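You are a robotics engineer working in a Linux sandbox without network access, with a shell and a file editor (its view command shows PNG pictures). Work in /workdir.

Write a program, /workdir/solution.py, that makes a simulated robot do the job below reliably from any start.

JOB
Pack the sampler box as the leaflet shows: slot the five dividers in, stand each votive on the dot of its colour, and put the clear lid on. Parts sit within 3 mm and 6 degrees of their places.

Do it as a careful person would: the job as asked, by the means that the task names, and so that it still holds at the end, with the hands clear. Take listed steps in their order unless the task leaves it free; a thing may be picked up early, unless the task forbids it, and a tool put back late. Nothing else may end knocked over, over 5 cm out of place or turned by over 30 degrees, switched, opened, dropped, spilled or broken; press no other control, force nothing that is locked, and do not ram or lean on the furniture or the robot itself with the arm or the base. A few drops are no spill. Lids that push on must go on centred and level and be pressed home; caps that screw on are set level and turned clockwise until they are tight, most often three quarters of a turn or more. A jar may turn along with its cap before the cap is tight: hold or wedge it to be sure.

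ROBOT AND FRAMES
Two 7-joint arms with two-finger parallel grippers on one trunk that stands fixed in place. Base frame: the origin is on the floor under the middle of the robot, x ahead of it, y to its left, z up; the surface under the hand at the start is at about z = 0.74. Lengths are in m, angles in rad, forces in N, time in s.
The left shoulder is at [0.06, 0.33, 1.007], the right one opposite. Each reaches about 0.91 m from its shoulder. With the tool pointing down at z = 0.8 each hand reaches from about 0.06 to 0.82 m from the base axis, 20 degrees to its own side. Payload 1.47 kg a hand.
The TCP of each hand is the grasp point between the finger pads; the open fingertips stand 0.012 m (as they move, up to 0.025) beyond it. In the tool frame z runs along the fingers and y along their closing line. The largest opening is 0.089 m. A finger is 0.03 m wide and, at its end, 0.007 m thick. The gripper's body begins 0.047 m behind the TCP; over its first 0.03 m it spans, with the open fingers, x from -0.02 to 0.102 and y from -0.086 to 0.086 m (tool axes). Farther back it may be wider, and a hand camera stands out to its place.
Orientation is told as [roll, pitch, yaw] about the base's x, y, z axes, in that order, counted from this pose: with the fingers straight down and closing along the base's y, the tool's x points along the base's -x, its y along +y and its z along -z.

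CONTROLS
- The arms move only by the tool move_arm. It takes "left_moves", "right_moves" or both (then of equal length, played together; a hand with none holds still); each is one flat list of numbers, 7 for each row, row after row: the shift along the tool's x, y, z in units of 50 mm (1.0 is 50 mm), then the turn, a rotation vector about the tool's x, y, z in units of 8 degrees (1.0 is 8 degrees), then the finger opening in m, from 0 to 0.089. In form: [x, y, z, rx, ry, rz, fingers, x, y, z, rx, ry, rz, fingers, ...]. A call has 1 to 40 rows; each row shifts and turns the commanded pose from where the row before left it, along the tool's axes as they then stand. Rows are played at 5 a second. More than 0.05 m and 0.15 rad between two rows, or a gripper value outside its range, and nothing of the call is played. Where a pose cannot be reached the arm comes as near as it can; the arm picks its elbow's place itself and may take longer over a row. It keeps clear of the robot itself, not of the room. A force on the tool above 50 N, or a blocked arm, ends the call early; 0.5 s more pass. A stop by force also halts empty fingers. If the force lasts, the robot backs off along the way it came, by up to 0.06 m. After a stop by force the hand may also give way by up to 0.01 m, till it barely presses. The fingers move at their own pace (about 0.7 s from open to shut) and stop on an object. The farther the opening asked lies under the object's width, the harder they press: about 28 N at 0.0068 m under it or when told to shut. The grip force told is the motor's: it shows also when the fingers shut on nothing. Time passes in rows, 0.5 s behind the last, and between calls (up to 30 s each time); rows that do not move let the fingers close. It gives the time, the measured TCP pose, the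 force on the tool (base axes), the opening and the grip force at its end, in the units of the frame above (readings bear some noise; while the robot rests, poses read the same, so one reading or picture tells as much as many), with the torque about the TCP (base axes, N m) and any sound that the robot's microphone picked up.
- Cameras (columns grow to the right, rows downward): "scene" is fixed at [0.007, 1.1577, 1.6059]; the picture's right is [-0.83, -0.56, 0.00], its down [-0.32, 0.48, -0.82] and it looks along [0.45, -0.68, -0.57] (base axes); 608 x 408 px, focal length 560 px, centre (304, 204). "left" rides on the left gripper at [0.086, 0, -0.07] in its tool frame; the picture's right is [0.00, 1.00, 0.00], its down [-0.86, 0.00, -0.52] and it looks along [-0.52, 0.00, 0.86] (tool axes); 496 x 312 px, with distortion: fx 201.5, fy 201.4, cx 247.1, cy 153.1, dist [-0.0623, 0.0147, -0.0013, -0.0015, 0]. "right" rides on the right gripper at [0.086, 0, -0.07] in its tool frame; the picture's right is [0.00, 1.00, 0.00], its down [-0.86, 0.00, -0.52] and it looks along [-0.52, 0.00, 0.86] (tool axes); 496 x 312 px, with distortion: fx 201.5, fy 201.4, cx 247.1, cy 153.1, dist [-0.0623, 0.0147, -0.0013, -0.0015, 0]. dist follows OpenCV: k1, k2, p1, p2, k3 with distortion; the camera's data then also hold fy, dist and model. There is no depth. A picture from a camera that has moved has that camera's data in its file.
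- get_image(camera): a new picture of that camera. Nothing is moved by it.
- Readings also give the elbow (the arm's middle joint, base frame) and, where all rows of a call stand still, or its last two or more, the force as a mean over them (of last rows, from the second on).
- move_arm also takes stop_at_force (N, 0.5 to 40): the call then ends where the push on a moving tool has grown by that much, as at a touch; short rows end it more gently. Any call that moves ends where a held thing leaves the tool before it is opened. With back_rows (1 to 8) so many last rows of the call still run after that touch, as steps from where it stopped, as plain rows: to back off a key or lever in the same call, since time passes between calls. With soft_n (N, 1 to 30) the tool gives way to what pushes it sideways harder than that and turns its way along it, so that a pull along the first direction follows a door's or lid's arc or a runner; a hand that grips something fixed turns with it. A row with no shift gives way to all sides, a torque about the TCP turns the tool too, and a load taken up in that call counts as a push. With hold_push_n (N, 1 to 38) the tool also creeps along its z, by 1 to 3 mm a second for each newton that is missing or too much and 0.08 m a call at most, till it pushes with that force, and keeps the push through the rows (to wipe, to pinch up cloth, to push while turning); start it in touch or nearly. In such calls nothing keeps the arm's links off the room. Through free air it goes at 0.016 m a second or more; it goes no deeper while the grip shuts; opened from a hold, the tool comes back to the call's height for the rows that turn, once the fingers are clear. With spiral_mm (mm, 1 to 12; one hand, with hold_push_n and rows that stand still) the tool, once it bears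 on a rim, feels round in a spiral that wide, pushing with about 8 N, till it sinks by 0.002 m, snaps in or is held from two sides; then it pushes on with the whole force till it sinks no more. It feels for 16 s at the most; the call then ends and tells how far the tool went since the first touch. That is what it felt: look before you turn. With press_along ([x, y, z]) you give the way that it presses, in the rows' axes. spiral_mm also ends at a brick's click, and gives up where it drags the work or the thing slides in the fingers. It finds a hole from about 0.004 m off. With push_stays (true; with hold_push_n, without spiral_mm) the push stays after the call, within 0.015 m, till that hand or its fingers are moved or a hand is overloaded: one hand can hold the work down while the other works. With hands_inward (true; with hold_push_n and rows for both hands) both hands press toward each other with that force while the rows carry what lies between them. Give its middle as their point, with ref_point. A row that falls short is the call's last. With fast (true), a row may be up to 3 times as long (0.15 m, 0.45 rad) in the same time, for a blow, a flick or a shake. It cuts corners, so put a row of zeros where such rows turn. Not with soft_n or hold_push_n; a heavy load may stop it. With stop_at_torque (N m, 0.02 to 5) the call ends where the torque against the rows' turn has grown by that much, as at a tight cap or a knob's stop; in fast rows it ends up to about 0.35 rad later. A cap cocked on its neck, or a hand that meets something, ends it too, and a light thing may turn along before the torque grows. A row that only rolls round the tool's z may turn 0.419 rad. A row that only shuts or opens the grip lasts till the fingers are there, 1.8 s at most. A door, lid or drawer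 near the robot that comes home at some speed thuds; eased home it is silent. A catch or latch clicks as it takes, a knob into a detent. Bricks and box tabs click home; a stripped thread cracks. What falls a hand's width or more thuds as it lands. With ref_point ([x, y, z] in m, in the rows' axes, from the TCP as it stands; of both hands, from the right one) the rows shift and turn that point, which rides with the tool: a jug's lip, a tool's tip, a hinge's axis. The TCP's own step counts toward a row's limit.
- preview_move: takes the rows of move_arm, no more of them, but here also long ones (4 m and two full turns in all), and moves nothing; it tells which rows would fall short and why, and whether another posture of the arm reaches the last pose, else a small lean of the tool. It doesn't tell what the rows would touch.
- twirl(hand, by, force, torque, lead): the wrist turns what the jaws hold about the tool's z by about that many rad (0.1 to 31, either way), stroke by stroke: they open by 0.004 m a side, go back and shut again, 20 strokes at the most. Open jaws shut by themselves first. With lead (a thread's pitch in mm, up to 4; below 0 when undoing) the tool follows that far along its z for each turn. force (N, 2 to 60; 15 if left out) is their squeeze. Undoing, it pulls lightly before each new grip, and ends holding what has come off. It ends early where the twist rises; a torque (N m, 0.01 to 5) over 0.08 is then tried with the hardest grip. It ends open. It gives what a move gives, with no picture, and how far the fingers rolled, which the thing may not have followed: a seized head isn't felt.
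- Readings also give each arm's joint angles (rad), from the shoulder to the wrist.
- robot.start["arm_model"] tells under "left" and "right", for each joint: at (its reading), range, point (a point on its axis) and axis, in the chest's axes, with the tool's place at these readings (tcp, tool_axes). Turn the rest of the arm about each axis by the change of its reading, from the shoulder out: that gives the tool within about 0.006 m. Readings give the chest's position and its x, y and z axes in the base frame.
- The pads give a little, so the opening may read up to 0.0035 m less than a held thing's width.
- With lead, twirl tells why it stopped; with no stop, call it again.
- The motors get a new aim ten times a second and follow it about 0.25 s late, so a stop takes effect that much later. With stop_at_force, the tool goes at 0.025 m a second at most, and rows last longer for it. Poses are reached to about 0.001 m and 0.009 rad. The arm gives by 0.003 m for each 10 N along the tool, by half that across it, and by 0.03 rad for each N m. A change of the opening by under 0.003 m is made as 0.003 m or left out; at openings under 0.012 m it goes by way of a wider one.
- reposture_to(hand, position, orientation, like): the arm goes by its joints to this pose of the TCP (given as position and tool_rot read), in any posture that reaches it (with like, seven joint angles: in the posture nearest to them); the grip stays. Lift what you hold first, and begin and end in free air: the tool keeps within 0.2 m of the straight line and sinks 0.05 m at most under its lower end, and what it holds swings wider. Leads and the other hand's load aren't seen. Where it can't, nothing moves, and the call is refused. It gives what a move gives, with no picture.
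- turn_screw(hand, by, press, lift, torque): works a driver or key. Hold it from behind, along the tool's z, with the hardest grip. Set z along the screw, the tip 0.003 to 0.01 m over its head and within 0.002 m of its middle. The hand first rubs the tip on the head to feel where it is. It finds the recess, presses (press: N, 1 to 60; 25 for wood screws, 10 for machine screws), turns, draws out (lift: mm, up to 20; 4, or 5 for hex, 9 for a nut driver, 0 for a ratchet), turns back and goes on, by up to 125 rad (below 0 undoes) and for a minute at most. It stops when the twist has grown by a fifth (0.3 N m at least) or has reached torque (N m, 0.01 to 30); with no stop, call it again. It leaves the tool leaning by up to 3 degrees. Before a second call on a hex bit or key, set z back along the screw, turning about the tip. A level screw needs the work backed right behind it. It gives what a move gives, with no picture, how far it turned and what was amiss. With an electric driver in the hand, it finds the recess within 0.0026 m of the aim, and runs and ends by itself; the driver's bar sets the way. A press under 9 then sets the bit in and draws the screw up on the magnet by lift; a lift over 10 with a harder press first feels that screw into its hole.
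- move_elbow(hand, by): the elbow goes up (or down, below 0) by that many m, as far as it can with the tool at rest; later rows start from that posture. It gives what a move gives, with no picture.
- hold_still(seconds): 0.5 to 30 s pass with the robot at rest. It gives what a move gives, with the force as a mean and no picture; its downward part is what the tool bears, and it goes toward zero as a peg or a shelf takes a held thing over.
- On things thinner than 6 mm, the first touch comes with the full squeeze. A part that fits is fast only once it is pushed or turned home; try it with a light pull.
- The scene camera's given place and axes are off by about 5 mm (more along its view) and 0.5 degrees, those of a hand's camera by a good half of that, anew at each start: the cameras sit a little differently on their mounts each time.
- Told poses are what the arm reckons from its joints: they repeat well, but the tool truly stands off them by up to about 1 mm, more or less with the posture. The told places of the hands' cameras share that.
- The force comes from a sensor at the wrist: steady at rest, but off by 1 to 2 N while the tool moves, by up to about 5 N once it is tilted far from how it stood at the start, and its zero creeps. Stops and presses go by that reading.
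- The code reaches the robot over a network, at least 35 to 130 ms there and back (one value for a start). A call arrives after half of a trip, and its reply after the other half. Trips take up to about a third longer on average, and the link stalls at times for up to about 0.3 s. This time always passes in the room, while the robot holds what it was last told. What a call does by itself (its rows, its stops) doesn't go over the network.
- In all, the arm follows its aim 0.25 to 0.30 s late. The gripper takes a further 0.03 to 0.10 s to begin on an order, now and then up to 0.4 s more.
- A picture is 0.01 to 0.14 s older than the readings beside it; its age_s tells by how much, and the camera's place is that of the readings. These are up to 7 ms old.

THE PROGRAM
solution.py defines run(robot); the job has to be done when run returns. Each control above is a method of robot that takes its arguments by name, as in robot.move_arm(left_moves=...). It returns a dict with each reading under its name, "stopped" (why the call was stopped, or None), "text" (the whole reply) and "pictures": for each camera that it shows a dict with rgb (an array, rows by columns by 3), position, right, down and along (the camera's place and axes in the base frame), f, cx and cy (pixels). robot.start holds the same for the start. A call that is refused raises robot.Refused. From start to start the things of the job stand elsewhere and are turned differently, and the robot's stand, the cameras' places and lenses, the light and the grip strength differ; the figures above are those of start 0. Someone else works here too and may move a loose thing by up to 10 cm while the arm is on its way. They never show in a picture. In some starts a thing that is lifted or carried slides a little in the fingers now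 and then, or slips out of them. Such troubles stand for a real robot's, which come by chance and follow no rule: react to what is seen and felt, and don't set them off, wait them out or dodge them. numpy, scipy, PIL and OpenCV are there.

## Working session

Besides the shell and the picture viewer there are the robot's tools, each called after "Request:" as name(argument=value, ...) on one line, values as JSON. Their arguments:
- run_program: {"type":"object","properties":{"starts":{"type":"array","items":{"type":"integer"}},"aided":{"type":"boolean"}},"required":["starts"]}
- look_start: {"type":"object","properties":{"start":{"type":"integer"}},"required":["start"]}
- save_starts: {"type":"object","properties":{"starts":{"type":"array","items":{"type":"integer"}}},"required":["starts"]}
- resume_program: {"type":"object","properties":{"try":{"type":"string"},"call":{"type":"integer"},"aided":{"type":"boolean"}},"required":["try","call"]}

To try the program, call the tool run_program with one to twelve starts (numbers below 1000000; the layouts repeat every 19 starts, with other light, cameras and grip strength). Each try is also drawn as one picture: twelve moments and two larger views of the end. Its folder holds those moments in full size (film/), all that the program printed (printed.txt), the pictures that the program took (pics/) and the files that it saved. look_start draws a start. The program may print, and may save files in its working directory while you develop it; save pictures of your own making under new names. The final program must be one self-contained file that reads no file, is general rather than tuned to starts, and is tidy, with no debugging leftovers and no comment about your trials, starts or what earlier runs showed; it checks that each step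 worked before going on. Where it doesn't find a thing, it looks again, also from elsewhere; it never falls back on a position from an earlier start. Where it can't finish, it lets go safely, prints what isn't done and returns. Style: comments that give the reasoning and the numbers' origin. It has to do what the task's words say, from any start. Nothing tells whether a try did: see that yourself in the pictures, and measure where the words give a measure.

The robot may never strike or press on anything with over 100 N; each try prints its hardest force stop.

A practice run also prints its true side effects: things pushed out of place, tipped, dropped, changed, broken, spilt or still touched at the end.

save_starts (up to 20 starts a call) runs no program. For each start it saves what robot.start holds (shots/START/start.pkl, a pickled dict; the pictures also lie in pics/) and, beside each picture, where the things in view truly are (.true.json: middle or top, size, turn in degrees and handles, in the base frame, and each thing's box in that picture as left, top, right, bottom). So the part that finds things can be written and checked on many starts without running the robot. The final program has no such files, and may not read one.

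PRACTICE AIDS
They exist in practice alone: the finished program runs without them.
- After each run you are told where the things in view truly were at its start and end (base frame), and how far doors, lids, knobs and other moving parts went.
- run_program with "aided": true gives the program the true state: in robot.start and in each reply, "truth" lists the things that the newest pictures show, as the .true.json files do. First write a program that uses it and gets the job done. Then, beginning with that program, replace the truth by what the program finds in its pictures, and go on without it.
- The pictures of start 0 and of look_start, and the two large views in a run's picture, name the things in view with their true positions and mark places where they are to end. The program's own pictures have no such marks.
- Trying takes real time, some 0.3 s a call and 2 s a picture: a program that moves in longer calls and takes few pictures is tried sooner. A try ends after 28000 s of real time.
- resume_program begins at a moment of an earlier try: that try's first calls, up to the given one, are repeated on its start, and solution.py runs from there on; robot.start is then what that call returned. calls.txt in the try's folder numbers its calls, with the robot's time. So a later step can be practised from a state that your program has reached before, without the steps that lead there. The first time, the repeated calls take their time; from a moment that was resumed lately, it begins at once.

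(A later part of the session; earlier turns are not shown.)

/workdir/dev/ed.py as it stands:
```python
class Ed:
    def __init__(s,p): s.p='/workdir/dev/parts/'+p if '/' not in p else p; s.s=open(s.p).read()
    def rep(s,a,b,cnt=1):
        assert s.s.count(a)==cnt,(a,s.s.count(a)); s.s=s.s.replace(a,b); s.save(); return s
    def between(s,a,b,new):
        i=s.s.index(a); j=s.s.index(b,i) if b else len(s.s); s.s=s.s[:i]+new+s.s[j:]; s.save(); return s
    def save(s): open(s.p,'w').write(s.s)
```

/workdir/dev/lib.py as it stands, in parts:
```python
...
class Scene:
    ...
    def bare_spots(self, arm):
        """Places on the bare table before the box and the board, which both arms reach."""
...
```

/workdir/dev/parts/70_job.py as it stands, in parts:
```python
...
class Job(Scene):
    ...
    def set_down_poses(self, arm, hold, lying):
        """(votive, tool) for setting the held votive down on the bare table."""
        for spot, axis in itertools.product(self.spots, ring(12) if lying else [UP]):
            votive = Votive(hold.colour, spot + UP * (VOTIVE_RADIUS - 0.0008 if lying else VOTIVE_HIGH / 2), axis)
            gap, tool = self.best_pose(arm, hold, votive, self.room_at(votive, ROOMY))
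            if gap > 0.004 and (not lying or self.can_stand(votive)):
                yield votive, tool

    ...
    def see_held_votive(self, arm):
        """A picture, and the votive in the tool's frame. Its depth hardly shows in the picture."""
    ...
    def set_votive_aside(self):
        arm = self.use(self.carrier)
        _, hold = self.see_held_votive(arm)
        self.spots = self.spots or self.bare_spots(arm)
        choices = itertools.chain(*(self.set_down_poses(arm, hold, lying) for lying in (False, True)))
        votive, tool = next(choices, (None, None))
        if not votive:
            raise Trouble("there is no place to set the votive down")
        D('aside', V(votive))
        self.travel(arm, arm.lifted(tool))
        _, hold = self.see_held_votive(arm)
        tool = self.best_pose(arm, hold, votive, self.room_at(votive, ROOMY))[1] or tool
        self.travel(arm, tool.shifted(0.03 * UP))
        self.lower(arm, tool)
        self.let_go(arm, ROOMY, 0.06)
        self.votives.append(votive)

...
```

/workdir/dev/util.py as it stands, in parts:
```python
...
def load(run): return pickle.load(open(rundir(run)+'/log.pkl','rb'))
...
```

```bash
cd /workdir/dev; python3 - <<'E'
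from ed import Ed
e=Ed('70_job.py')
e.rep('''        _, hold = self.see_held_votive(arm)
        self.spots = self.spots or self.bare_spots(arm)
        choices = itertools.chain(*(self.set_down_poses(arm, hold, lying) for lying in (False, True)))
''','''        self.spots = self.spots or self.bare_spots(arm)
        choices = itertools.chain(*(self.set_down_poses(arm, arm.load.hold, lying) for lying in (False, True)))
''')
E
for s in 15 21 24; do echo == $s; grep '^held\|^inserted\|^rack\|^PRINT\|^seat' ../runs/021_start$s/dbg.txt | grep -v '^held [a-z]' | sed 's/doubt \[[^]]*\]//' | cut -c1-150 | grep -B4 -A1 'did not go' | grep -v '^--' ; done | cut -c1-140 | head -60
```

```text
== 15
rack (638.9 -422.3 776.1 | 0.00 -0.00 89.95) sup 0.95 n 122 
held (0.2 0.1 12.0 | 179.97 -9.25 0.20) sup 1.00 n 44  rel (0.1 -0.4 40.9 | 0.16 -0.13 -0.48)
held (0.2 0.1 12.0 | 179.97 -9.25 0.21) sup 1.00 n 44  rel (0.4 -0.1 34.4 | 0.17 -0.15 0.01)
inserted (0.3 0.3 12.9 | 0.06 -0.43 -0.13) [-0.2, 0.6, 0.6] [-0.03, -0.17, -0.04]
PRINT slot in divider 1: the divider did not go home
held (-2.2 0.2 11.1 | 179.98 -9.10 0.14) sup 0.90 n 38  rel (-3.8 -1.4 41.9 | 0.00 -0.13 0.06)
held (-0.7 0.3 11.5 | 179.98 -9.14 0.11) sup 0.80 n 35  rel (1.4 0.0 34.5 | 0.02 -0.10 0.08)
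held (-0.5 0.3 11.5 | 179.98 -9.14 0.10) sup 0.80 n 35  rel (0.0 0.6 34.4 | 0.01 -0.09 0.11)
inserted (0.5 -0.2 14.6 | -0.17 -0.26 -0.04) [-0.6, -0.2, 1.1] [0.0, -0.14, -0.03]
PRINT slot in divider 1: the divider did not go home
held (-0.2 0.2 11.6 | 179.98 -9.15 0.11) sup 0.77 n 34  rel (-1.0 -0.2 41.4 | 0.42 0.07 0.15)
held (-0.5 0.2 11.5 | 179.98 -9.15 0.12) sup 0.77 n 34  rel (-0.1 0.3 34.5 | 0.41 0.06 0.12)
inserted (-0.3 0.1 13.9 | 0.23 -0.14 0.22) [-0.4, -0.3, 0.6] [0.02, 0.0, 0.01]
PRINT slot in divider 1: the divider did not go home
rack (669.8 -422.3 776.1 | -0.00 -0.00 89.93) sup 0.97 n 124 
held (1.6 0.1 11.9 | 179.96 -9.14 0.27) sup 1.00 n 32  rel (-0.9 0.6 35.3 | 0.05 0.20 -0.20)
held (1.6 0.1 11.9 | 179.96 -9.14 0.28) sup 1.00 n 32  rel (-0.9 0.6 35.4 | 0.05 0.20 -0.21)
held (1.6 0.1 11.9 | 179.95 -9.14 0.31) sup 1.00 n 32  rel (-0.6 -0.4 35.5 | 0.06 0.19 -0.23)
inserted (0.8 0.3 24.8 | -0.00 0.15 -0.26) [0.1, -0.1, 0.1] [0.02, -0.01, -0.03]
PRINT slot in divider 5: the divider did not go home
held (1.6 0.1 11.9 | 179.95 -9.14 0.29) sup 1.00 n 32  rel (0.7 -0.6 43.0 | 0.03 0.18 -0.15)
== 21
held (0.5 0.4 11.1 | -179.96 -9.21 -0.22) sup 0.74 n 31  rel (0.3 1.2 34.8 | 0.16 0.01 -0.09)
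held (0.5 0.4 11.1 | -179.97 -9.21 -0.22) sup 0.76 n 32  rel (0.3 1.1 34.8 | 0.16 0.01 -0.11)
held (0.5 0.4 11.2 | -179.96 -9.21 -0.23) sup 0.81 n 34  rel (-0.2 -0.4 34.9 | 0.17 0.04 -0.12)
inserted (0.1 -0.4 24.0 | 0.11 -0.41 -0.13) [0.2, -0.4, -0.1] [0.09, 0.0, 0.04]
PRINT slot in divider 2: the divider did not go home
held (0.2 0.4 10.9 | -179.96 -9.14 -0.24) sup 0.89 n 39  rel (-1.4 -0.2 42.1 | -0.10 0.05 0.52)
rack (606.9 -323.0 776.0 | 0.00 0.00 90.28) sup 1.00 n 69 
held (0.9 0.4 11.5 | -179.98 -9.16 -0.10) sup 0.94 n 30  rel (0.4 -1.4 42.2 | -0.21 -0.04 -0.19)
held (0.8 0.4 11.5 | -179.98 -9.16 -0.13) sup 1.00 n 32  rel (0.0 -0.5 34.7 | -0.18 -0.03 -0.15)
inserted (0.0 -0.6 25.7 | -0.17 0.05 -0.12) [0.1, -0.8, -0.3] [0.12, 0.0, 0.05]
PRINT slot in divider 5: the divider did not go home
held (0.8 0.4 11.5 | -179.98 -9.16 -0.12) sup 0.94 n 30  rel (0.8 -0.5 41.8 | -0.21 -0.08 0.34)
== 24
held (1.0 0.3 12.1 | 179.92 -9.16 0.52) sup 0.97 n 31  rel (0.8 -0.5 35.3 | -0.00 0.07 -0.19)
held (1.0 0.3 12.1 | 179.92 -9.16 0.52) sup 0.97 n 31  rel (0.8 -0.4 35.4 | -0.01 0.07 -0.19)
held (1.0 0.3 12.1 | 179.92 -9.16 0.53) sup 0.97 n 31  rel (0.3 0.5 35.3 | -0.04 0.05 -0.20)
inserted (0.0 0.3 24.2 | -0.11 -0.06 -0.18) [-0.9, -0.1, -0.9] [0.0, -0.14, -0.01]
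PRINT slot in divider 3: the divider did not go home
held (0.9 0.3 12.1 | 179.92 -9.16 0.53) sup 0.97 n 31  rel (-0.7 -0.7 42.3 | -0.05 -0.25 -0.19)
```

```bash
cd /workdir/dev; ls; wc -l parts/*; cat build.sh; cat sm.sh; cat lg.sh; cat dbg.py
```

```text
_r1.py
_r2.py
base.py
build.sh
core.py
dbg.py
ed.py
el.sh
exp1.py
exp2.py
exp3.py
exp4.py
fake.py
lg.sh
lib.py
m1.py
m2.py
m3.py
parts
r.sh
reg.py
sm.sh
t1.py
t2.py
t3.py
test_topple.py
tile.py
util.py
wk.py
x004.npy
  223 parts/10_head.py
  233 parts/20_view.py
  163 parts/30_box.py
  160 parts/40_votive.py
  134 parts/45_lid.py
  247 parts/50_arm.py
  319 parts/60_scene.py
  510 parts/70_job.py
 1989 total
#!/bin/bash
# usage: build.sh [extra files...]  (parts + extras -> solution.py)
cd /workdir; cat dev/parts/*.py "$@" > solution.py; cat dev/parts/*.py > dev/lib.py; python3 -m py_compile solution.py
#!/bin/bash
# sm.sh run: one short summary for each start of a run
for d in /workdir/runs/$1_start*; do echo "== $(basename $d) $(grep -c '\[pic' $d/dbg.txt) pics $(grep '^cpu' $d/dbg.txt | cut -c1-8)"; grep '^PRINT\|^LOST\|Error' $d/dbg.txt | sed 's/^PRINT //; s/; the commanded pose.*//; s/stopped in row [0-9]* ([a-z ]*): //' | cut -c1-${W:-120} | uniq -c | sed 's/^ *1 /  /; s/^   */  /' | head -${N:-8}; done
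#!/bin/bash
# lg.sh run start [from-regex]: the filtered debug log
grep -v '  mv\|\[pic\|^votive\|^divider\|^box\|^place' /workdir/runs/$1_start$2/dbg.txt | sed -n "/${3:-.}/,\$p" | sed 's/doubt \[[^]]*\]//' | cut -c1-${W:-150}


# ---- DEBUG
import pickle as _pk, time as _time, builtins as _bi
_LOG=[]
_OUT=open('dbg.txt','w')
def D(*a): _bi.print(*a,file=_OUT,flush=True)
def print(*a): D('PRINT',*a); _bi.print(*a)
_LAST={}
class _Spy:
    def __init__(s,r): s._r=r
    def __getattr__(s,n): return getattr(s._r,n)
    def get_image(s,**k):
        r=s._r.get_image(**k); _LAST['r']=r; return r
_look=Arm.look
def _dlook(self,*a,**k):
    v=_look(self,*a,**k)
    import inspect
    tag='/'.join(f.function for f in inspect.stack()[1:4])
    pic=_LAST['r']['pictures'][self.side]
    _LOG.append(dict(tag=tag,side=self.side,rgb=v.rgb.astype(np.uint8),cam={k:pic[k] for k in ('f','fy','cx','cy','dist') if k in pic},tool=(v.tool.p,v.tool.R),mount=(self.mount.p,self.mount.R),width=self.width,tint=self.tint,t=self.reading['time_s'],truth=_LAST['r'].get('truth')))
    D('  [pic %d %s %s t=%.0f cpu=%.0f]'%(len(_LOG)-1,self.side,tag,self.reading['time_s'],_time.process_time()))
    return v
Arm.look=_dlook
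_play=Arm.play
def _dplay(self,poses,**o):
    s=_play(self,poses,**o); r=self.reading
    m=poses[-1].step_to(self.pose)
    D('  mv %s n=%d t=%.1f p=%s miss=%s %s F=%s w=%.4f/%.0f el=%s q=%s as=%.2f %s %s'%(self.side[0],len(poses),r['time_s'],np.round(self.pose.p*1e3,1).tolist(),np.round(m[:3]*1e3,1).tolist(),np.round(np.degrees(m[3:]),1).tolist(),r[self.side+'_force'],self.width,r[self.side+'_grip_force'],np.round(r[self.side+'_elbow'],2).tolist(),np.round(r[self.side+'_joint angles'],1).tolist(),self.elbow_aside(),(s or '')[:150],[l for l in r['text'].split('\n') if 'sound' in l or 'heard' in l] or ''))
    return s
Arm.play=_dplay
def P(pose): return '(%.1f %.1f %.1f | %.2f %.2f %.2f)'%(*pose.p*1e3,*np.degrees(Rotation.from_matrix(pose.R).as_euler('xyz')))
def F(fit): return 'sup %.2f n %d doubt %s'%(fit.support,fit.count,np.round(fit.doubt*1e3,2).tolist())
def V(v): return '%s(%.1f %.1f %.1f | %.2f %.2f %.2f)%s'%(v.colour,*v.middle*1e3,*v.axis,'!'*bool(v.sure))
_run=run
def run(robot):
    t=_time.process_time()
    try: _run(_Spy(robot))
    except Exception:
        import traceback; D(traceback.format_exc()); _bi.print(traceback.format_exc()[-400:])
    finally:
        _pk.dump(_LOG,open('log.pkl','wb')); D('cpu',_time.process_time()-t)
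```

```bash
cd /workdir/dev; cat parts/70_job.py
```

```text
# ------------------------------------------------------------------------- the job
def pinch(tilt, depth):
    """The place and the axis, in the tool's frame, of something round held between the pads.

    The pads' middle lies on the axis, depth under the top. The thing is tilted about
    the closing line; above 0 the camera is on the upper side.
    """
    axis = np.array([np.sin(tilt), 0.0, -np.cos(tilt)])
    return PADS + depth * axis, axis


def pinch_depth(tilt, reach):
    """The depth for pinch at which the fingers' lowest corner is reach under the top."""
    return reach - 0.009 * np.cos(tilt) - 0.015 * abs(np.sin(tilt))


def votive_hold(colour, tilt, depth, beyond=0.0):
    """A pinched votive in the tool's frame, its axis this far beyond the pads' middle."""
    top, axis = pinch(tilt, depth)
    return Votive(colour, top - axis * VOTIVE_HIGH / 2 + beyond * unit(UP - axis * axis[2]), axis)


def way_out(tool):
    """The direction nearest to straight up in which the open fingers pass what is between them."""
    return unit(UP - tool.R[:, 1] * tool.R[2, 1])


# A packed votive stands 22 mm above the dividers, so the fingers may cover 17 mm of it.
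BOX_REACH = 0.017
# Between packed votives the fingers have room to open by 3 mm a side only.
NARROW, ROOMY = 2 * VOTIVE_RADIUS + 0.006, 2 * VOTIVE_RADIUS + 0.012
# A toppled votive is held 5 mm nearer to the tips, which keeps leaning fingers off the table.
TIP_HOLD = 0.005
HELD_DIVIDER = [0.001, 0.0003, 1e-6, 0.003, 0.01]         # its play between the pads: y, z, three turns
MOST_TRIES = 12                   # for one step; a toppled votive takes three without any trouble
LEAST_GAP = 0.0018                # the arm reaches a pose to about 1 mm


class Job(Scene):
    """The steps. Each may be begun anew after a Trouble, with or without a load in the hand."""

    def __init__(self, robot):
        super().__init__(robot)
        self.spots = []           # free places on the table, as seen for the votive in hand
        self.surveyed = False
        self.lid_home = None      # where the lid was first taken
        self.reviewed = False     # whether all votives have been measured since the box was last touched

    # ---- taking and letting go
    def take(self, arm, grasp, load, clear_at):
        """From just over the grasp: go down, shut the fingers, check the width and lift."""
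        out = way_out(grasp)
        arm.move(grasp.shifted(out * clear_at))
        arm.feel(grasp, 5)
        short_by = arm.pose.inverse() @ grasp.p
        if np.linalg.norm(short_by) > 0.003:
            raise Trouble("the fingers met something on the way down")
        opening = arm.opening
        if not load.widths[0] < arm.grip(0.0) < load.widths[1]:
            arm.grip(opening)
            raise Trouble("the fingers did not find the part")
        load.hold = load.hold.shifted(short_by * [1, 0, 1])       # the fingers centre it along y
        arm.load, load.taken_at = load, arm.aim
        arm.move(grasp.shifted(out * (clear_at + 0.015)), step=0.012)
        arm.check_load()

    def let_go(self, arm, opening, rise):
        arm.grip(opening)
        arm.load = None
        arm.move(arm.aim.shifted(way_out(arm.aim) * rise), step=0.02)

    def put_back(self, arm):
        """Set the load down where it was taken."""
        load, out = arm.load, way_out(arm.load.taken_at)
        self.travel(arm, load.taken_at.shifted(0.045 * out))
        arm.feel(load.taken_at.shifted(-0.003 * out), 4)
        self.let_go(arm, load.widths[1] + 0.004, 0.06)

    def recover(self):
        """Back out upward. A load that has given trouble three times is put back, to be taken anew."""
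        arm = self.working
        if arm.load and arm.grip(0.0) < arm.load.widths[0]:
            if self.lid_in_hand:
                self.lid = (arm.pose @ arm.load.hold).at_height(BOARD + LID_HIGH)
            arm.load = None
            D('LOST', P(arm.pose))
        out = way_out(arm.aim)
        arm.move(arm.aim.shifted(out * (arm.lifted(arm.aim).p[2] - arm.aim.p[2]) / out[2]), step=0.015)
        if arm.load:
            arm.load.troubles += 1
            if arm.load.troubles >= 3:
                self.put_back(arm)

    # ---- the dividers
    def take_divider(self, index):
        length = SLOTS[index][2]
        divider = self.find_divider(length)
        # It is held in the middle. Tilted by 9 degrees, the camera stands 10 mm short of a short
        # divider's end and sees it as one sharp edge; of a long one it sees a notch from above.
        top, axis = pinch(0.16, pinch_depth(0.16, 0.015))
        hold = Pose(top, axes_along(axis, (1.0, 0.0, 0.0)))

        def grasp_at(pose):
            return min((pose @ Pose(R=turn_z(half)) @ hold.inverse() for half in (0, np.pi)),
                       key=lambda tool: abs(arm.twist(tool) + 0.3))

        arm = self.use(self.nearer_arms(divider.p)[0])
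        arm.opening = 0.008       # the lid stands 18 mm from the nearest divider
        self.travel(arm, grasp_at(divider).shifted(0.05 * UP) @ Pose([(length - SHORT) / 2, 0.0, 0.0]))
        self.dividers = [item for item in self.dividers if item[0] is not divider]
        divider, fit = measure_divider(arm.look(), divider, length, [0.003, 0.003, 1e-4, 1e-6, 1e-6, 0.03])
        D('rack', P(divider), F(fit))
        if fit.support < 0.8:
            self.dividers = []
            raise Trouble("the divider is no longer where it was")
        self.take(arm, grasp_at(divider), Load(hold, divider_hull(hold, length), (0.0012, 0.005)), 0.045)

    def insert_divider(self, index):
        arm, length = self.use(self.carrier), SLOTS[index][2]
        hold = arm.load.hold

        def slot():
            return arm.handier(slot_pose(self.box, index), hold)

        self.travel(arm, (slot() @ hold.inverse()).shifted(UP * (DIVIDER_HIGH + 0.014)))
        for look in range(6):
            arm.check_load()
            view = arm.look()
            # A long divider shows only a notch, which tells its place less surely than the
            # rack's picture did; it is gone by after a jam.
            if length == SHORT or arm.load.troubles:
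                held, fit = measure_divider(view, view.tool @ arm.load.hold, length, [0.001, *HELD_DIVIDER])
            else:
                held, fit = fit_divider([view], view.tool @ arm.load.hold, length, [1e-6, *HELD_DIVIDER])
            hold = view.tool.inverse() @ held
            self.find_box(view, [divider_hull(held, length)])
            ends = slot().inverse() @ (held @ np.array([[-length / 2, 0, 0], [length / 2, 0, 0]]))
            D('held', P(hold), F(fit), 'rel', P(slot().inverse() @ held))
            # The grooves' funnels catch 1.3 mm to either side, and less lengthwise.
            if look and abs(ends[:, 0].mean()) < 0.0006 and np.abs(ends[:, 1]).max() < 0.0009:
                break
            arm.move((slot() @ hold.inverse()).shifted(UP * (DIVIDER_HIGH + 0.007)))
        seat = slot() @ hold.inverse()
        touched = arm.feel(arm.aim.at_height(seat.p[2] - 0.006), 6, 0.003)
        arm.check_load()
        D('inserted', P(slot().inverse() @ arm.pose @ hold), arm.reading[arm.side + '_force'], arm.reading[arm.side + '_wrist_torque'])
        if not (touched or arm.force[2] > 3) or arm.pose.p[2] - seat.p[2] > 0.008:
            raise Trouble("the divider did not go home")
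        self.let_go(arm, 0.016, 0.05)

    def check_divider(self, index):
        """Seen from the side, a divider that stands proud or askew misses its model."""
        arm, slot, length = self.working, slot_pose(self.box, index), SLOTS[index][2]
        across = wrap(arm.twist(Pose(slot.p, slot.R @ TOOL_DOWN)) + np.pi / 2, np.pi)
        for view in self.close_views(slot.p, 0.2, (across, across - np.sign(across))):
            self.find_box(view, [divider_hull(slot, length)])
            slot = slot_pose(self.box, index)
            pose, fit = max((fit_divider([view], slot.shifted(rise * UP), length, [0.001, 0.0004, 0.002, 1e-6, 0.02, 0.003])
                             for rise in (0.0, 0.006)), key=lambda pair: pair[1].count)
            D('seat', P(slot.inverse() @ pose), F(fit))
            if fit.support > 0.6 and np.linalg.norm(pose.p - slot.p) < 0.0025:
                self.slotted.add(index)
                return
        self.dividers.append((pose, length))
        raise Trouble("the divider does not sit in its slot")

    def slot_divider(self, index):
        if not self.carrier:
            self.take_divider(index)
        self.insert_divider(index)
        self.check_divider(index)

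    # ---- the votives
    def best_pose(self, arm, hold, votive, room):
        """(gap, pose): the roomiest pose in reach at which the held votive is this one."""
        best, in_tool = (-np.inf, -np.inf, None), hold.frame.inverse()
        for spin in np.radians(np.arange(0, 360, 3)):
            tool = votive.frame @ Pose(R=turn_z(spin)) @ in_tool
            if tool.R[2, 2] > -0.3 or abs(tool.R[2, 1]) > 0.5:
                continue
            if arm.reaches(tool) and arm.reaches(tool.shifted(0.085 * way_out(tool))):
                gap = room.gap(tool)
                turning = np.linalg.norm(arm.aim.step_to(tool)[3:]) + abs(arm.twist(tool))
                merit = min(gap, 0.007) - 0.0002 * turning - 0.004 * abs(tool.R[2, 1])
                best = max(best, (merit, gap, tool), key=lambda item: item[0])
        return best[1:]

    def on_dot(self, index):
        return Votive(CELLS[index][1], cell_point(self.box, index, FLOOR + VOTIVE_HIGH / 2))

    def opening_for(self, votive):
        return NARROW if self.in_box(votive.middle) else ROOMY

    def room_at(self, votive, opening):
        """The boards are not mapped, so only a place that was seen bare counts as lower than they."""
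        bare = any(np.linalg.norm((votive.middle - spot)[:2]) < 0.015 for spot in self.bare)
        return Room(self.obstacles(but=votive), TABLE if bare else BOARD, opening)

    def set_down_poses(self, arm, hold, lying):
        """(votive, tool) for setting the held votive down on the bare table."""
        for spot, axis in itertools.product(self.spots, ring(12) if lying else [UP]):
            votive = Votive(hold.colour, spot + UP * (VOTIVE_RADIUS - 0.0008 if lying else VOTIVE_HIGH / 2), axis)
            gap, tool = self.best_pose(arm, hold, votive, self.room_at(votive, ROOMY))
            if gap > 0.004 and (not lying or self.can_stand(votive)):
                yield votive, tool

    def can_stand(self, votive):
        """Whether this lying votive could be taken with a lean of 30 degrees and stood with one of 60."""
        hold = votive_hold(votive.colour, np.radians(60), 0.012, TIP_HOLD)
        return any(self.best_pose(arm, hold, votive, self.room_at(votive, ROOMY))[0] > 0.004
                   and next(self.set_down_poses(arm, hold, False), None) for arm in self.arms)

    def plan_direct(self, votive, index):
        """(arm, hold) for a grasp that also fits in the cell, or None."""
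        at_start = self.room_at(votive, self.opening_for(votive))
        in_box = Room(self.obstacles(but=votive), BOARD, NARROW)
        plans = []
        for tilt, arm in itertools.product(np.radians([0, 10, 20, -10]), self.arms):
            hold = votive_hold(votive.colour, tilt, pinch_depth(tilt, BOX_REACH))
            gap = self.best_pose(arm, hold, votive, at_start)[0]
            if gap > LEAST_GAP:
                gap = min(gap, self.best_pose(arm, hold, self.on_dot(index), in_box)[0])
            if gap > LEAST_GAP:
                plans.append((min(gap, 0.0035) - 0.002 * abs(tilt) - 0.0006 * (arm is not self.working), arm, hold))
        return max(plans, key=lambda plan: plan[0])[1:] if plans else None

    def plan_aside(self, votive):
        """(arm, hold) for a grasp with which the votive can be stood, or else laid, on the table."""
        at_start = self.room_at(votive, self.opening_for(votive))
        plans = []
        depths = [0.010] if votive.upright else [0.022, 0.012, 0.034, 0.043]
        for arm, tilt, depth in itertools.product(self.arms, np.radians(np.arange(-40, 150, 10)), depths):
            hold = votive_hold(votive.colour, tilt, depth, 0.0 if votive.upright else TIP_HOLD)
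            gap = self.best_pose(arm, hold, votive, at_start)[0]
            if gap > LEAST_GAP:   # the left arm has no wall beside it
                plans.append((min(gap, 0.006) - 0.002 * abs(tilt) + 0.002 * (arm is self.left), arm, hold))
        plans.sort(key=lambda plan: -plan[0])
        if plans and not self.spots:
            self.spots = self.bare_spots(self.nearer_arms(votive.middle)[0])
        for lying, (_, arm, hold) in itertools.product((False, True), plans):
            if next(self.set_down_poses(arm, hold, lying), None):
                return arm, hold
        return None

    def choose_votive(self, index):
        """(votive, arm, hold): a votive for this cell, or else one that stands in its way."""
        colour = CELLS[index][1]
        first = self.find_votive(colour, self.on_dot(index).middle)
        near = sorted(self.votives, key=lambda votive: np.linalg.norm(votive.middle - first.middle))
        for seen in ([votive for votive in near if votive.colour == colour]
                     + [votive for votive in near[:4] if votive.colour != colour]):
            votive = self.votive_near(seen.colour, seen.middle, 0.02)     # each look renews the list
            if votive and not votive.sure:
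                votive = self.inspect(votive)
            plan = votive and (votive.colour == colour and self.plan_direct(votive, index) or self.plan_aside(votive))
            if plan:
                return self.votive_near(votive.colour, votive.middle, 0.02) or votive, *plan
        raise Trouble(f"the {colour} votive can't be taken where it is")

    def take_votive(self, index):
        self.spots = []
        votive, arm, hold = self.choose_votive(index)
        self.use(arm).opening = self.opening_for(votive)
        gap, grasp = self.best_pose(arm, hold, votive, self.room_at(votive, arm.opening))
        D('plan', arm.side, V(votive), 'hold', V(hold), 'gap %.1f' % (gap * 1e3))
        if not grasp:
            raise Trouble("the votive is out of reach")
        self.travel(arm, grasp.shifted(0.085 * way_out(grasp)))
        view = arm.look()
        self.note_votives(view, Chart(votive.middle - 0.14, votive.middle + 0.14, 0.0025))
        votive = self.votive_near(votive.colour, votive.middle, 0.008)
        if not (votive and votive.sure):
            raise Trouble("the votive is no longer where it was")
        votive.sure = False       # if the grasp fails, it has to be looked at anew
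        seen = votive
        # One picture tells the height to about 2 mm, which is enough to tell what it stands on.
        rise = min([FLOOR] if self.in_box(votive.middle) else [TABLE, BOARD],
                   key=lambda z: abs(z - votive.foot[2])) - votive.foot[2]
        D('near', V(votive), 'rise %.1f' % (rise * 1e3))
        if votive.upright and abs(rise) < 0.003:
            clear = in_front(view, votive, self.votives + self.packed())
            votive = Votive(votive.colour, fit_votive([clear], votive.shifted(rise * UP), KNOWN_LEVEL, 0.003)[0].middle)
        gap, grasp = self.best_pose(arm, hold, votive, self.room_at(seen, arm.opening))
        if gap < LEAST_GAP / 2:
            raise Trouble("there is no longer room round the votive")
        self.travel(arm, grasp.shifted(0.085 * way_out(grasp)))
        self.take(arm, grasp, Load(hold, hold.hull(), (0.031, 0.041)), 0.045)
        self.votives.remove(seen)

    def see_held_votive(self, arm):
        """A picture, and the votive in the tool's frame. Its depth hardly shows in the picture."""
        arm.check_load()
        view = arm.look()
        as_taken = arm.load.hold.moved(view.tool)
        held, fit = fit_votive([view], as_taken, KNOWN_LEVEL, 0.005)
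        D('held', V(held.moved(view.tool.inverse())), F(fit))
        if fit.support < 0.65:    # it may have slid or turned between the pads
            slid, better = fit_votive([view], as_taken, [0.004, 0.004, 0.003, 0.15, 0.15], 0.008)
            D('slid', V(slid.moved(view.tool.inverse())), F(better))
            if better.support > fit.support + 0.2:
                held = slid
            elif fit.support < 0.4:
                held = as_taken
        return view, held.moved(view.tool.inverse())

    def lower(self, arm, tool):
        """Set the load down, with the tool at about this pose."""
        touched = arm.feel(tool.shifted(-0.004 * UP), 4)
        arm.check_load()
        D('lowered', touched, P(tool.inverse() @ arm.pose), arm.reading[arm.side + '_force'])
        if arm.pose.p[2] - tool.p[2] > 0.012:
            raise Trouble("the votive met something on the way down")

    def set_votive_in(self, index):
        """True if the held votive could be stood in its cell."""
        arm = self.use(self.carrier)
        hold = arm.load.hold
        for look in range(3):
            gap, tool = self.best_pose(arm, hold, self.on_dot(index), Room(self.obstacles(), BOARD, NARROW))
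            D('place gap %.1f' % (gap * 1e3))
            if gap < LEAST_GAP * 0.7:
                return False
            self.travel(arm, tool.shifted(UP * (OVER_ALL - FLOOR)))
            if look < 2:
                view, hold = self.see_held_votive(arm)
                self.find_box(view, [hold.moved(view.tool).hull()])
        self.lower(arm, tool)
        self.let_go(arm, NARROW, 0.085)
        self.votives.append(self.on_dot(index))
        view = arm.look()
        self.find_box(view)
        self.check_votive([view], index, self.votives.pop(), 0.0018)
        return True

    def set_votive_aside(self):
        arm = self.use(self.carrier)
        self.spots = self.spots or self.bare_spots(arm)
        choices = itertools.chain(*(self.set_down_poses(arm, arm.load.hold, lying) for lying in (False, True)))
        votive, tool = next(choices, (None, None))
        if not votive:
            raise Trouble("there is no place to set the votive down")
        D('aside', V(votive))
        self.travel(arm, arm.lifted(tool))
        _, hold = self.see_held_votive(arm)
        tool = self.best_pose(arm, hold, votive, self.room_at(votive, ROOMY))[1] or tool
        self.travel(arm, tool.shifted(0.03 * UP))
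        self.lower(arm, tool)
        self.let_go(arm, ROOMY, 0.06)
        self.votives.append(votive)

    def check_votive(self, views, index, guess, tolerance):
        """Count the cell as filled if its votive stands on the dot, else the votive as loose."""
        self.filled.pop(index, None)
        votive, fit = fit_top([in_front(view, guess, self.votives) for view in views], guess)
        off = np.linalg.norm(votive.middle - self.on_dot(index).middle)
        D('check', index, V(votive.moved(self.box.inverse())), F(fit), 'off %.1f' % (off * 1e3))
        votive.sure = fit.support > 0.55
        if votive.sure and off < tolerance:
            self.filled[index] = votive.moved(self.box.inverse())
        else:
            self.votives.append(votive)

    def review_box(self):
        """Measure all packed votives again, from two sides."""
        views, hidden = [], [knob_hull(self.lid)] if self.closed else []
        for view in self.close_views(self.box @ (FLOOR * UP), 0.25, (-1.2, 1.2)):
            self.find_box(view, hidden)
            views.append(view.without(hidden))
        for index, votive in list(self.filled.items()):
            self.check_votive(views, index, votive.moved(self.box), 0.0028 if self.closed else 0.0023)
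        self.reviewed = True

    def stand_votive(self, index):
        """A far or toppled votive is first set down on the table, and then taken anew."""
        self.reviewed = False
        if not self.carrier:
            self.take_votive(index)
        if self.carrier.load.hold.colour != CELLS[index][1] or not self.set_votive_in(index):
            self.set_votive_aside()

    # ---- the lid
    def take_lid(self):
        self.find_lid()
        self.lid_home = self.lid_home or self.lid
        room = Room(self.obstacles(but=self.lid), BOARD, 0.04)
        plans = []
        for arm, tilt, spin in itertools.product(self.arms, np.radians([0, 8, 16]), np.radians(np.arange(0, 360, 10))):
            top, axis = pinch(tilt, pinch_depth(tilt, 0.019))
            hold = Pose(top - KNOB_HIGH * axis, axes_along(axis) @ turn_z(spin))
            grasp, seat = self.lid @ hold.inverse(), self.lid_seat(arm, hold) @ hold.inverse()
            if all(arm.reaches(pose) and arm.reaches(pose.shifted(0.08 * UP)) and room.gap(pose) > 0.003
                   for pose in (grasp, seat)):
                cost = 10 * tilt + abs(np.cos(spin)) + 0.3 * sum(abs(arm.twist(pose)) for pose in (grasp, seat))
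                plans.append((cost, arm, hold))
        if not plans:
            raise Trouble("the lid is out of reach")
        _, arm, hold = min(plans, key=lambda plan: plan[0])
        self.use(arm).opening = 0.04
        self.travel(arm, (self.lid @ hold.inverse()).shifted(0.07 * UP))
        lid, fit = fit_lid([arm.look()], self.lid, [0.003, 0.003, 0.0005, 1e-6, 1e-6, 0.02], (4, 3, 2))
        D('lid before', P(lid), F(fit), 'hold', P(hold))
        if fit.support < 0.45:
            raise Trouble("the lid is no longer where it was")
        self.closed = False
        self.take(arm, lid @ hold.inverse(), Load(hold, lid_hull(hold), (0.018, 0.028), LID_HAZE), 0.03)

    def lid_seat(self, arm, hold):
        return arm.handier(self.box @ Pose((LEDGE + LID_HIGH) * UP), hold)

    def put_lid_on(self):
        if not self.carrier:
            self.take_lid()
            if self.in_box(self.lid.p, 0.1) and self.lid.p[2] > LEDGE + LID_HIGH - 0.005:
                self.reviewed = False     # it lay on the box, so it may have struck the votives
                return
        arm = self.use(self.carrier)
        hold = arm.load.hold
        self.travel(arm, (self.lid_seat(arm, hold) @ hold.inverse()).shifted(UP * (OVER_ALL - LEDGE)))
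        for look in range(7):
            arm.check_load()
            view = arm.look()
            held, fit = fit_held_lid(view, arm.load.hold)
            hold = view.tool.inverse() @ held
            self.find_box(view, [knob_hull(held)])
            seat = self.lid_seat(arm, hold)
            corners = lid_hull(seat.inverse() @ held) - lid_hull(Pose())
            D('held lid', P(hold), F(fit), 'rel', P(seat.inverse() @ held))
            if look and np.abs(corners[::2, :2]).max() < 0.0008:
                break
            arm.move((seat @ hold.inverse()).shifted(UP * (RIM - LEDGE + 0.005)), step=0.012)
        tool = seat @ hold.inverse()
        arm.feel(arm.aim.at_height(tool.p[2] - 0.012), 10, 0.003)
        arm.check_load()
        D('lid down', P(tool.inverse() @ arm.pose), arm.reading[arm.side + '_force'], arm.reading[arm.side + '_wrist_torque'])
        if not -0.004 < arm.pose.p[2] - tool.p[2] < 0.005:
            raise Trouble("the lid did not go down over the rim")
        self.lid = seat
        self.let_go(arm, 0.04, 0.07)
        view = arm.look(LID_HAZE)
        self.find_box(view, [knob_hull(seat)])
        lid, fit = fit_lid([view], seat, [0.002, 0.002, 0.002, 0.02, 0.02, 0.02])
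        D('lid on', P(self.lid_seat(arm, hold).inverse() @ lid), F(fit))
        if fit.support < 0.4 or np.abs(lid_hull(lid) - lid_hull(self.lid_seat(arm, hold))).max() > 0.005:
            raise Trouble("the lid does not sit on the box")
        self.closed, self.reviewed = True, False

    def take_lid_off(self):
        if not self.carrier:
            self.take_lid()
        arm = self.carrier
        self.lid = arm.handier(self.lid_home, arm.load.hold)
        arm.load.taken_at = self.lid @ arm.load.hold.inverse()
        self.put_back(arm)

    # ---- all in order
    def survey(self):
        for view in itertools.islice(self.wide_views([self.left]), 3):
            self.note_votives(view, Chart(*WHOLE_TABLE, 0.0025))
        self.surveyed = True

    def next_step(self):
        """The leaflet's first step that is still open, as (what it does, method, arguments)."""
        for arm in self.arms:
            if arm.mount is TOLD_MOUNT:
                return f"measure the {arm.side} camera", self.calibrate, [arm]
            if not self.surveyed:
                return "look for the votives", self.survey, []
        for index in sorted(set(range(len(SLOTS))) - self.slotted):
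            return f"slot in divider {index + 1}", self.slot_divider, [index]
        empty = sorted(set(range(len(CELLS))) - set(self.filled))
        if self.lid_in_hand and not self.reviewed or self.closed and empty:
            return "take the lid off again", self.take_lid_off, []
        if empty:
            return f"stand votive {empty[0] + 1} ({CELLS[empty[0]][1]}) on its dot", self.stand_votive, empty[:1]
        if not self.reviewed:
            return "check the packed box", self.review_box, []
        return None if self.closed else ("put the lid on", self.put_lid_on, [])

    def work(self):
        """Take step after step. Gives the step that could not be done, if any."""
        for arm in self.arms:
            arm.reposture(self.parking(arm))
        tries = collections.Counter()
        while step := self.next_step():
            name, method, arguments = step
            tries[name] += 1
            if tries[name] > MOST_TRIES:
                return name
            try:
                method(*arguments)
            except Trouble as trouble:
                print(f"{name}: {trouble}")
                with contextlib.suppress(Trouble):    # the next try begins by rising as well
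                    self.recover()
        return None


def run(robot):
    job = Job(robot)
    failed = job.work()
    with contextlib.suppress(Trouble):
        if job.carrier:
            job.put_back(job.carrier)
    with contextlib.suppress(Trouble):
        job.park(job.working)
    if failed:
        print(f"Not finished: could not {failed}. Dividers in: {len(job.slotted)} of {len(SLOTS)}; "
              f"votives on their dots: {len(job.filled)} of {len(CELLS)}; lid {'on' if job.closed else 'not on'}.")
    else:
        print("The box is packed and closed.")
```

```bash
cd /workdir/dev; cat parts/50_arm.py
```

```text
# -------------------------------------------------------------------------- motion
# From the arm's model: the lengths from shoulder to elbow and on to the wrist, the angle
# by which the forearm's axis dips under that second line, and where the wrist's middle
# lies from the TCP. Of the full span of 0.649 m the last 15 mm are left unused, since an
# arm that is almost straight is slow and coarse.
UPPER_ARM, FOREARM, FOREARM_DIP = 0.2977, 0.3512, 0.2225
WRIST_BACK, WRIST_SIDE, ARM_SPAN = 0.247, 0.076, 0.634
# The last joint ends at 3.05 rad, and beyond 2.45 rad the arm swings its elbow out
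# to spare it, which could bring the forearm to the wall beside the table.
MOST_TWIST = 2.45
# That wall stands as near as y = -0.51, and the elbow's housing reaches 0.1 m from its middle.
ELBOW_LIMIT = -0.37
POST_GAP = 0.21                   # an elbow nearer to the base axis meets the post between the shoulders
OVER_ALL = BOARD + VOTIVE_HIGH + WICK + 0.010     # what is carried passes above this height
CARRY_HEIGHT = TABLE + 0.135      # the TCP's least height on the way; it also gives a good view


class Load:
    """What a hand holds: its pose or Votive and its corners, both in the tool's frame.

    widths are the openings between which the fingers may come to rest on it.
    """

    def __init__(self, hold, hull, widths, haze=0.0):
        self.hold, self.hull, self.widths, self.haze = hold, hull, widths, haze
        self.taken_at = None      # the tool's pose when it was taken
        self.troubles = 0         # how often something has gone wrong with it in this grip


class Arm:
    """One arm with its camera.

    The tool's orientation is planned as a lean from the vertical and a twist about
    it. Twist 0 has the camera on the side away from the shoulder, which is the middle
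    of the last joint's range; paths never twist through the half turn.
    """

    def __init__(self, robot, side, tint):
        self.robot, self.side, self.tint = robot, side, tint
        start = robot.start
        model = start["arm_model"][side]
        chest = Pose(start["chest position"], np.array(start["chest axes"]).T)
        self.shoulder = chest @ model["point"][0]
        self.first_joint_sense = np.sign(model["axis"][0][2])
        self.last_joint_sense = -np.sign(np.dot(model["axis"][6], model["tool_axes"][2]))
        self.reading = start
        # The commanded pose, from which rows count. The camera's place has less noise
        # than the tool's reading.
        self.aim = camera_pose(start["pictures"][side]) @ TOLD_MOUNT.inverse()
        self.opening = WIDE_OPEN
        self.mount = TOLD_MOUNT
        self.load = None
        self.unreached = []       # poses of which the arm has fallen short

    @property
    def pose(self):
        turned = Rotation.from_euler("xyz", self.reading[self.side + "_tool_rot"])
        return Pose(self.reading[self.side + "_position"], turned.as_matrix() @ TOOL_DOWN)

    @property
    def width(self):
        return self.reading[self.side + "_grip_width"]

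    @property
    def force(self):
        return np.array(self.reading[self.side + "_force"])

    @property
    def joints(self):
        return self.reading[self.side + "_joint angles"]

    def bearing(self, point):
        return np.arctan2(point[1] - self.shoulder[1], point[0] - self.shoulder[0])

    def posed(self, point, twist=0.0, lean=0.0):
        """The tool at a point with this twist, leaning away from the shoulder."""
        bearing = self.bearing(point)
        return Pose(point, turn(lean * heading(bearing - np.pi / 2))
                    @ turn_z(bearing + np.pi + twist) @ TOOL_DOWN)

    def posture(self, pose):
        """With the elbow up: the span from shoulder to wrist, the wrist's bend, the twist, the elbow."""
        along = pose.R[:, 2]
        flange = forearm = pose.p - WRIST_BACK * along - self.shoulder
        for _ in range(4):
            side = unit(forearm - along * (forearm @ along))
            wrist = flange - WRIST_SIDE * side
            span, out = np.linalg.norm(wrist), unit(wrist)
            dip = np.arccos(np.clip((span ** 2 + FOREARM ** 2 - UPPER_ARM ** 2) / (2 * span * FOREARM), -1, 1))
            down = -unit(UP - out * out[2])
            forearm = np.cos(dip + FOREARM_DIP) * out + np.sin(dip + FOREARM_DIP) * down
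        twist = np.arctan2(np.cross(pose.R[:, 0], side) @ along, pose.R[:, 0] @ side)
        bend = np.arccos(np.clip(forearm @ along, -1, 1)) * np.sign(side @ out)
        return span, bend, twist, self.shoulder + wrist - FOREARM * (np.cos(dip) * out + np.sin(dip) * down)

    def twist(self, pose):
        return self.posture(pose)[2]

    def elbow_aside(self):
        """How far the elbow stands from where it would be at its highest."""
        return np.linalg.norm(self.reading[self.side + "_elbow"] - self.posture(self.pose)[3])

    def reaches(self, pose):
        # A wrist that is nearly straight swings wildly for a small turn of the tool.
        span, bend, twist, elbow = self.posture(pose)
        return (0.22 < span < ARM_SPAN and bend > 0.35 and abs(twist) < MOST_TWIST
                and elbow[1] > ELBOW_LIMIT and np.linalg.norm(elbow[:2]) > POST_GAP
                and not any(np.linalg.norm(pose.step_to(other) / np.repeat([0.05, 0.5], 3)) < 1
                            for other in self.unreached))

    def handier(self, place, hold):
        """This place for a held thing or the same turned by half a turn, whichever suits the arm."""
        def cost(pose):
            tool = pose @ hold.inverse()
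            return abs(self.twist(tool)) + 10 * (not self.reaches(tool)) - (tool.R[:, 0] @ self.aim.R[:, 0] > 0.99)

        return min(place, place @ Pose(R=turn_z(np.pi)), key=cost)

    def path(self, start, goal, step, turn_step):
        """Poses along a straight line, with the twist kept within the last joint's range."""
        twist0, twist1 = self.twist(start), self.twist(goal)
        lean0, lean1 = (Rotation.from_matrix(turn_between(-UP, pose.R[:, 2])).as_rotvec()
                        for pose in (start, goal))
        joint = self.last_joint_sense * self.joints[6]
        if start is self.aim:
            twist0 = joint + wrap(twist0 - joint)
        yaw0, yaw1 = (Pose(R=turn(-lean) @ pose.R).yaw for pose, lean in ((start, lean0), (goal, lean1)))
        swing = twist1 - twist0 + wrap(yaw1 - yaw0 - twist1 + twist0)
        size = max(np.linalg.norm(goal.p - start.p) / step,
                   (abs(swing) + np.linalg.norm(lean1 - lean0)) / turn_step)
        # Starting and ending at half speed keeps the load from jerking in the fingers.
        pace = np.r_[0.5, np.ones(int(size)), 0.5] if size > 0.5 else np.ones(1)
        return [Pose(start.p + share * (goal.p - start.p),
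                     turn(lean0 + share * (lean1 - lean0)) @ turn_z(yaw0 + share * swing)
                     @ turn_z(np.pi) @ TOOL_DOWN)
                for share in np.cumsum(pace) / pace.sum()]

    def play(self, poses, **options):
        """Send the poses as rows. Gives the reason if the call was stopped."""
        for first in range(0, len(poses), 40):
            rows = []
            for pose in poses[first:first + 40]:
                step = self.aim.step_to(pose)
                rows += [*step[:3] / 0.05, *step[3:] / np.radians(8), self.opening]
                self.aim = pose
            self.reading = self.robot.move_arm(**{self.side + "_moves": [float(v) for v in rows]}, **options)
            if self.reading["stopped"] or "out of reach" in self.reading["text"]:
                self.aim = self.pose  # as the robot itself does then
                return self.reading["stopped"] or "a pose is out of reach"
            # The pose is reached in steps of 1 mm, so only part of a miss is a true offset;
            # under a push it is the arm giving way.
            if np.linalg.norm(self.force) < 4:
                self.aim = self.aim.nudged(0.3 * self.aim.step_to(self.pose))
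        return None

    def check_stop(self, stopped, goal):
        if self.reading["stopped"]:
            raise Trouble(f"the {self.side} arm: {stopped}")
        if stopped:
            self.unreached.append(goal)
            raise FellShort(f"the {self.side} arm: {stopped}")

    def move(self, *goals, step=0.04, turn_step=0.14):
        """Go through free air by way of these poses and come to rest.

        Near the post the arm swings its elbow aside, and would keep it so all the way to
        the wall. While it is aside, the way is gone in short legs and the elbow raised.
        """
        poses = [self.aim]
        for goal in goals:
            poses += self.path(poses[-1], goal, step, turn_step)
        poses = poses[1:]
        while len(poses) > 10 and self.elbow_aside() > 0.05:
            with contextlib.suppress(self.robot.Refused):
                self.reading = self.robot.move_elbow(hand=self.side, by=0.2)
                D('  elbow', self.side, np.round(self.reading[self.side + '_elbow'], 2), np.round(self.joints, 1), 'aside %.2f' % self.elbow_aside(), self.reading['time_s'], P(self.aim.inverse() @ self.pose))
            if self.elbow_aside() > 0.05:
                self.check_stop(self.play(poses[:6]), goals[-1])
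                poses = poses[6:]
        self.check_stop(self.play(poses + poses[-1:]), goals[-1])

    def reposture(self, goal):
        """Go by the joints to a high pose, into the plain posture with the elbow up.

        Left to itself the elbow drifts, and the first joint may then run into its end.
        """
        like = [self.first_joint_sense * self.bearing(goal.p), 0.2, 0.0, 1.7, 0.0, 1.2,
                self.last_joint_sense * self.twist(goal)]
        try:
            self.reading = self.robot.reposture_to(
                hand=self.side, position=goal.p.tolist(), like=[float(q) for q in like],
                orientation=Rotation.from_matrix(goal.R @ TOOL_DOWN).as_euler("xyz").tolist())
        except self.robot.Refused:
            return self.move(goal)
        self.aim = self.pose if self.reading["stopped"] else goal

    def lifted(self, pose):
        """The pose raised till the gripper and its load pass over everything on the table."""
        corners = [gripper_corners(self.opening)] + ([self.load.hull] if self.load else [])
        lowest = (pose @ np.concatenate(corners))[:, 2].min()
        return pose.shifted(UP * max(0.0, CARRY_HEIGHT - pose.p[2], OVER_ALL - lowest))

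    def feel(self, goal, force, step=0.005):
        """Go slowly toward the goal. True if something was met on the way."""
        stopped = self.play(self.path(self.aim, goal, step, 0.03), stop_at_force=force)
        if stopped and "as was asked" not in stopped:
            self.check_stop(stopped, goal)
        return bool(stopped)

    def grip(self, opening):
        self.opening = opening
        self.play([self.aim] * 2)
        return self.width

    def check_load(self):
        if self.width < self.load.widths[0]:
            raise Trouble("the part slipped out of the fingers")

    def look(self, haze=0.0):
        picture = self.robot.get_image(camera=self.side)["pictures"][self.side]
        tool = camera_pose(picture) @ TOLD_MOUNT.inverse()
        return View(picture, tool, self.mount, self.width, self.tint, self.load.haze if self.load else haze)

    def viewpoint(self, target, distance, twist, lean=0.0, slant=0.35):
        """A pose that shows the target, slant rad from the tool's z toward the fingers.

        The fingers hide what lies beyond 0.65 rad. The tool leans more if it has to.
        """
        for extra in np.arange(0, 0.9, 0.05):
            axes = self.posed(target, twist, lean + extra).R
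            ray = axes @ [-np.sin(slant), 0, np.cos(slant)]
            pose = Pose(target - distance * ray - axes @ self.mount.p, axes)
            if pose.p[2] < CARRY_HEIGHT:
                pose = pose.shifted(ray * (CARRY_HEIGHT - pose.p[2]) / ray[2])
            if self.reaches(pose):
                return pose
        return None


def table_tint(picture):
    """The camera's colour cast, from the grey table, which fills much of the picture."""
    pixels = np.asarray(picture["rgb"], float)[:200].reshape(-1, 3)
    brightest, darkest = pixels.max(1), pixels.min(1)
    grey = np.median(pixels[(darkest > 0.75 * brightest) & (brightest > 90) & (brightest < 245)], axis=0)
    return grey / grey.mean()
```

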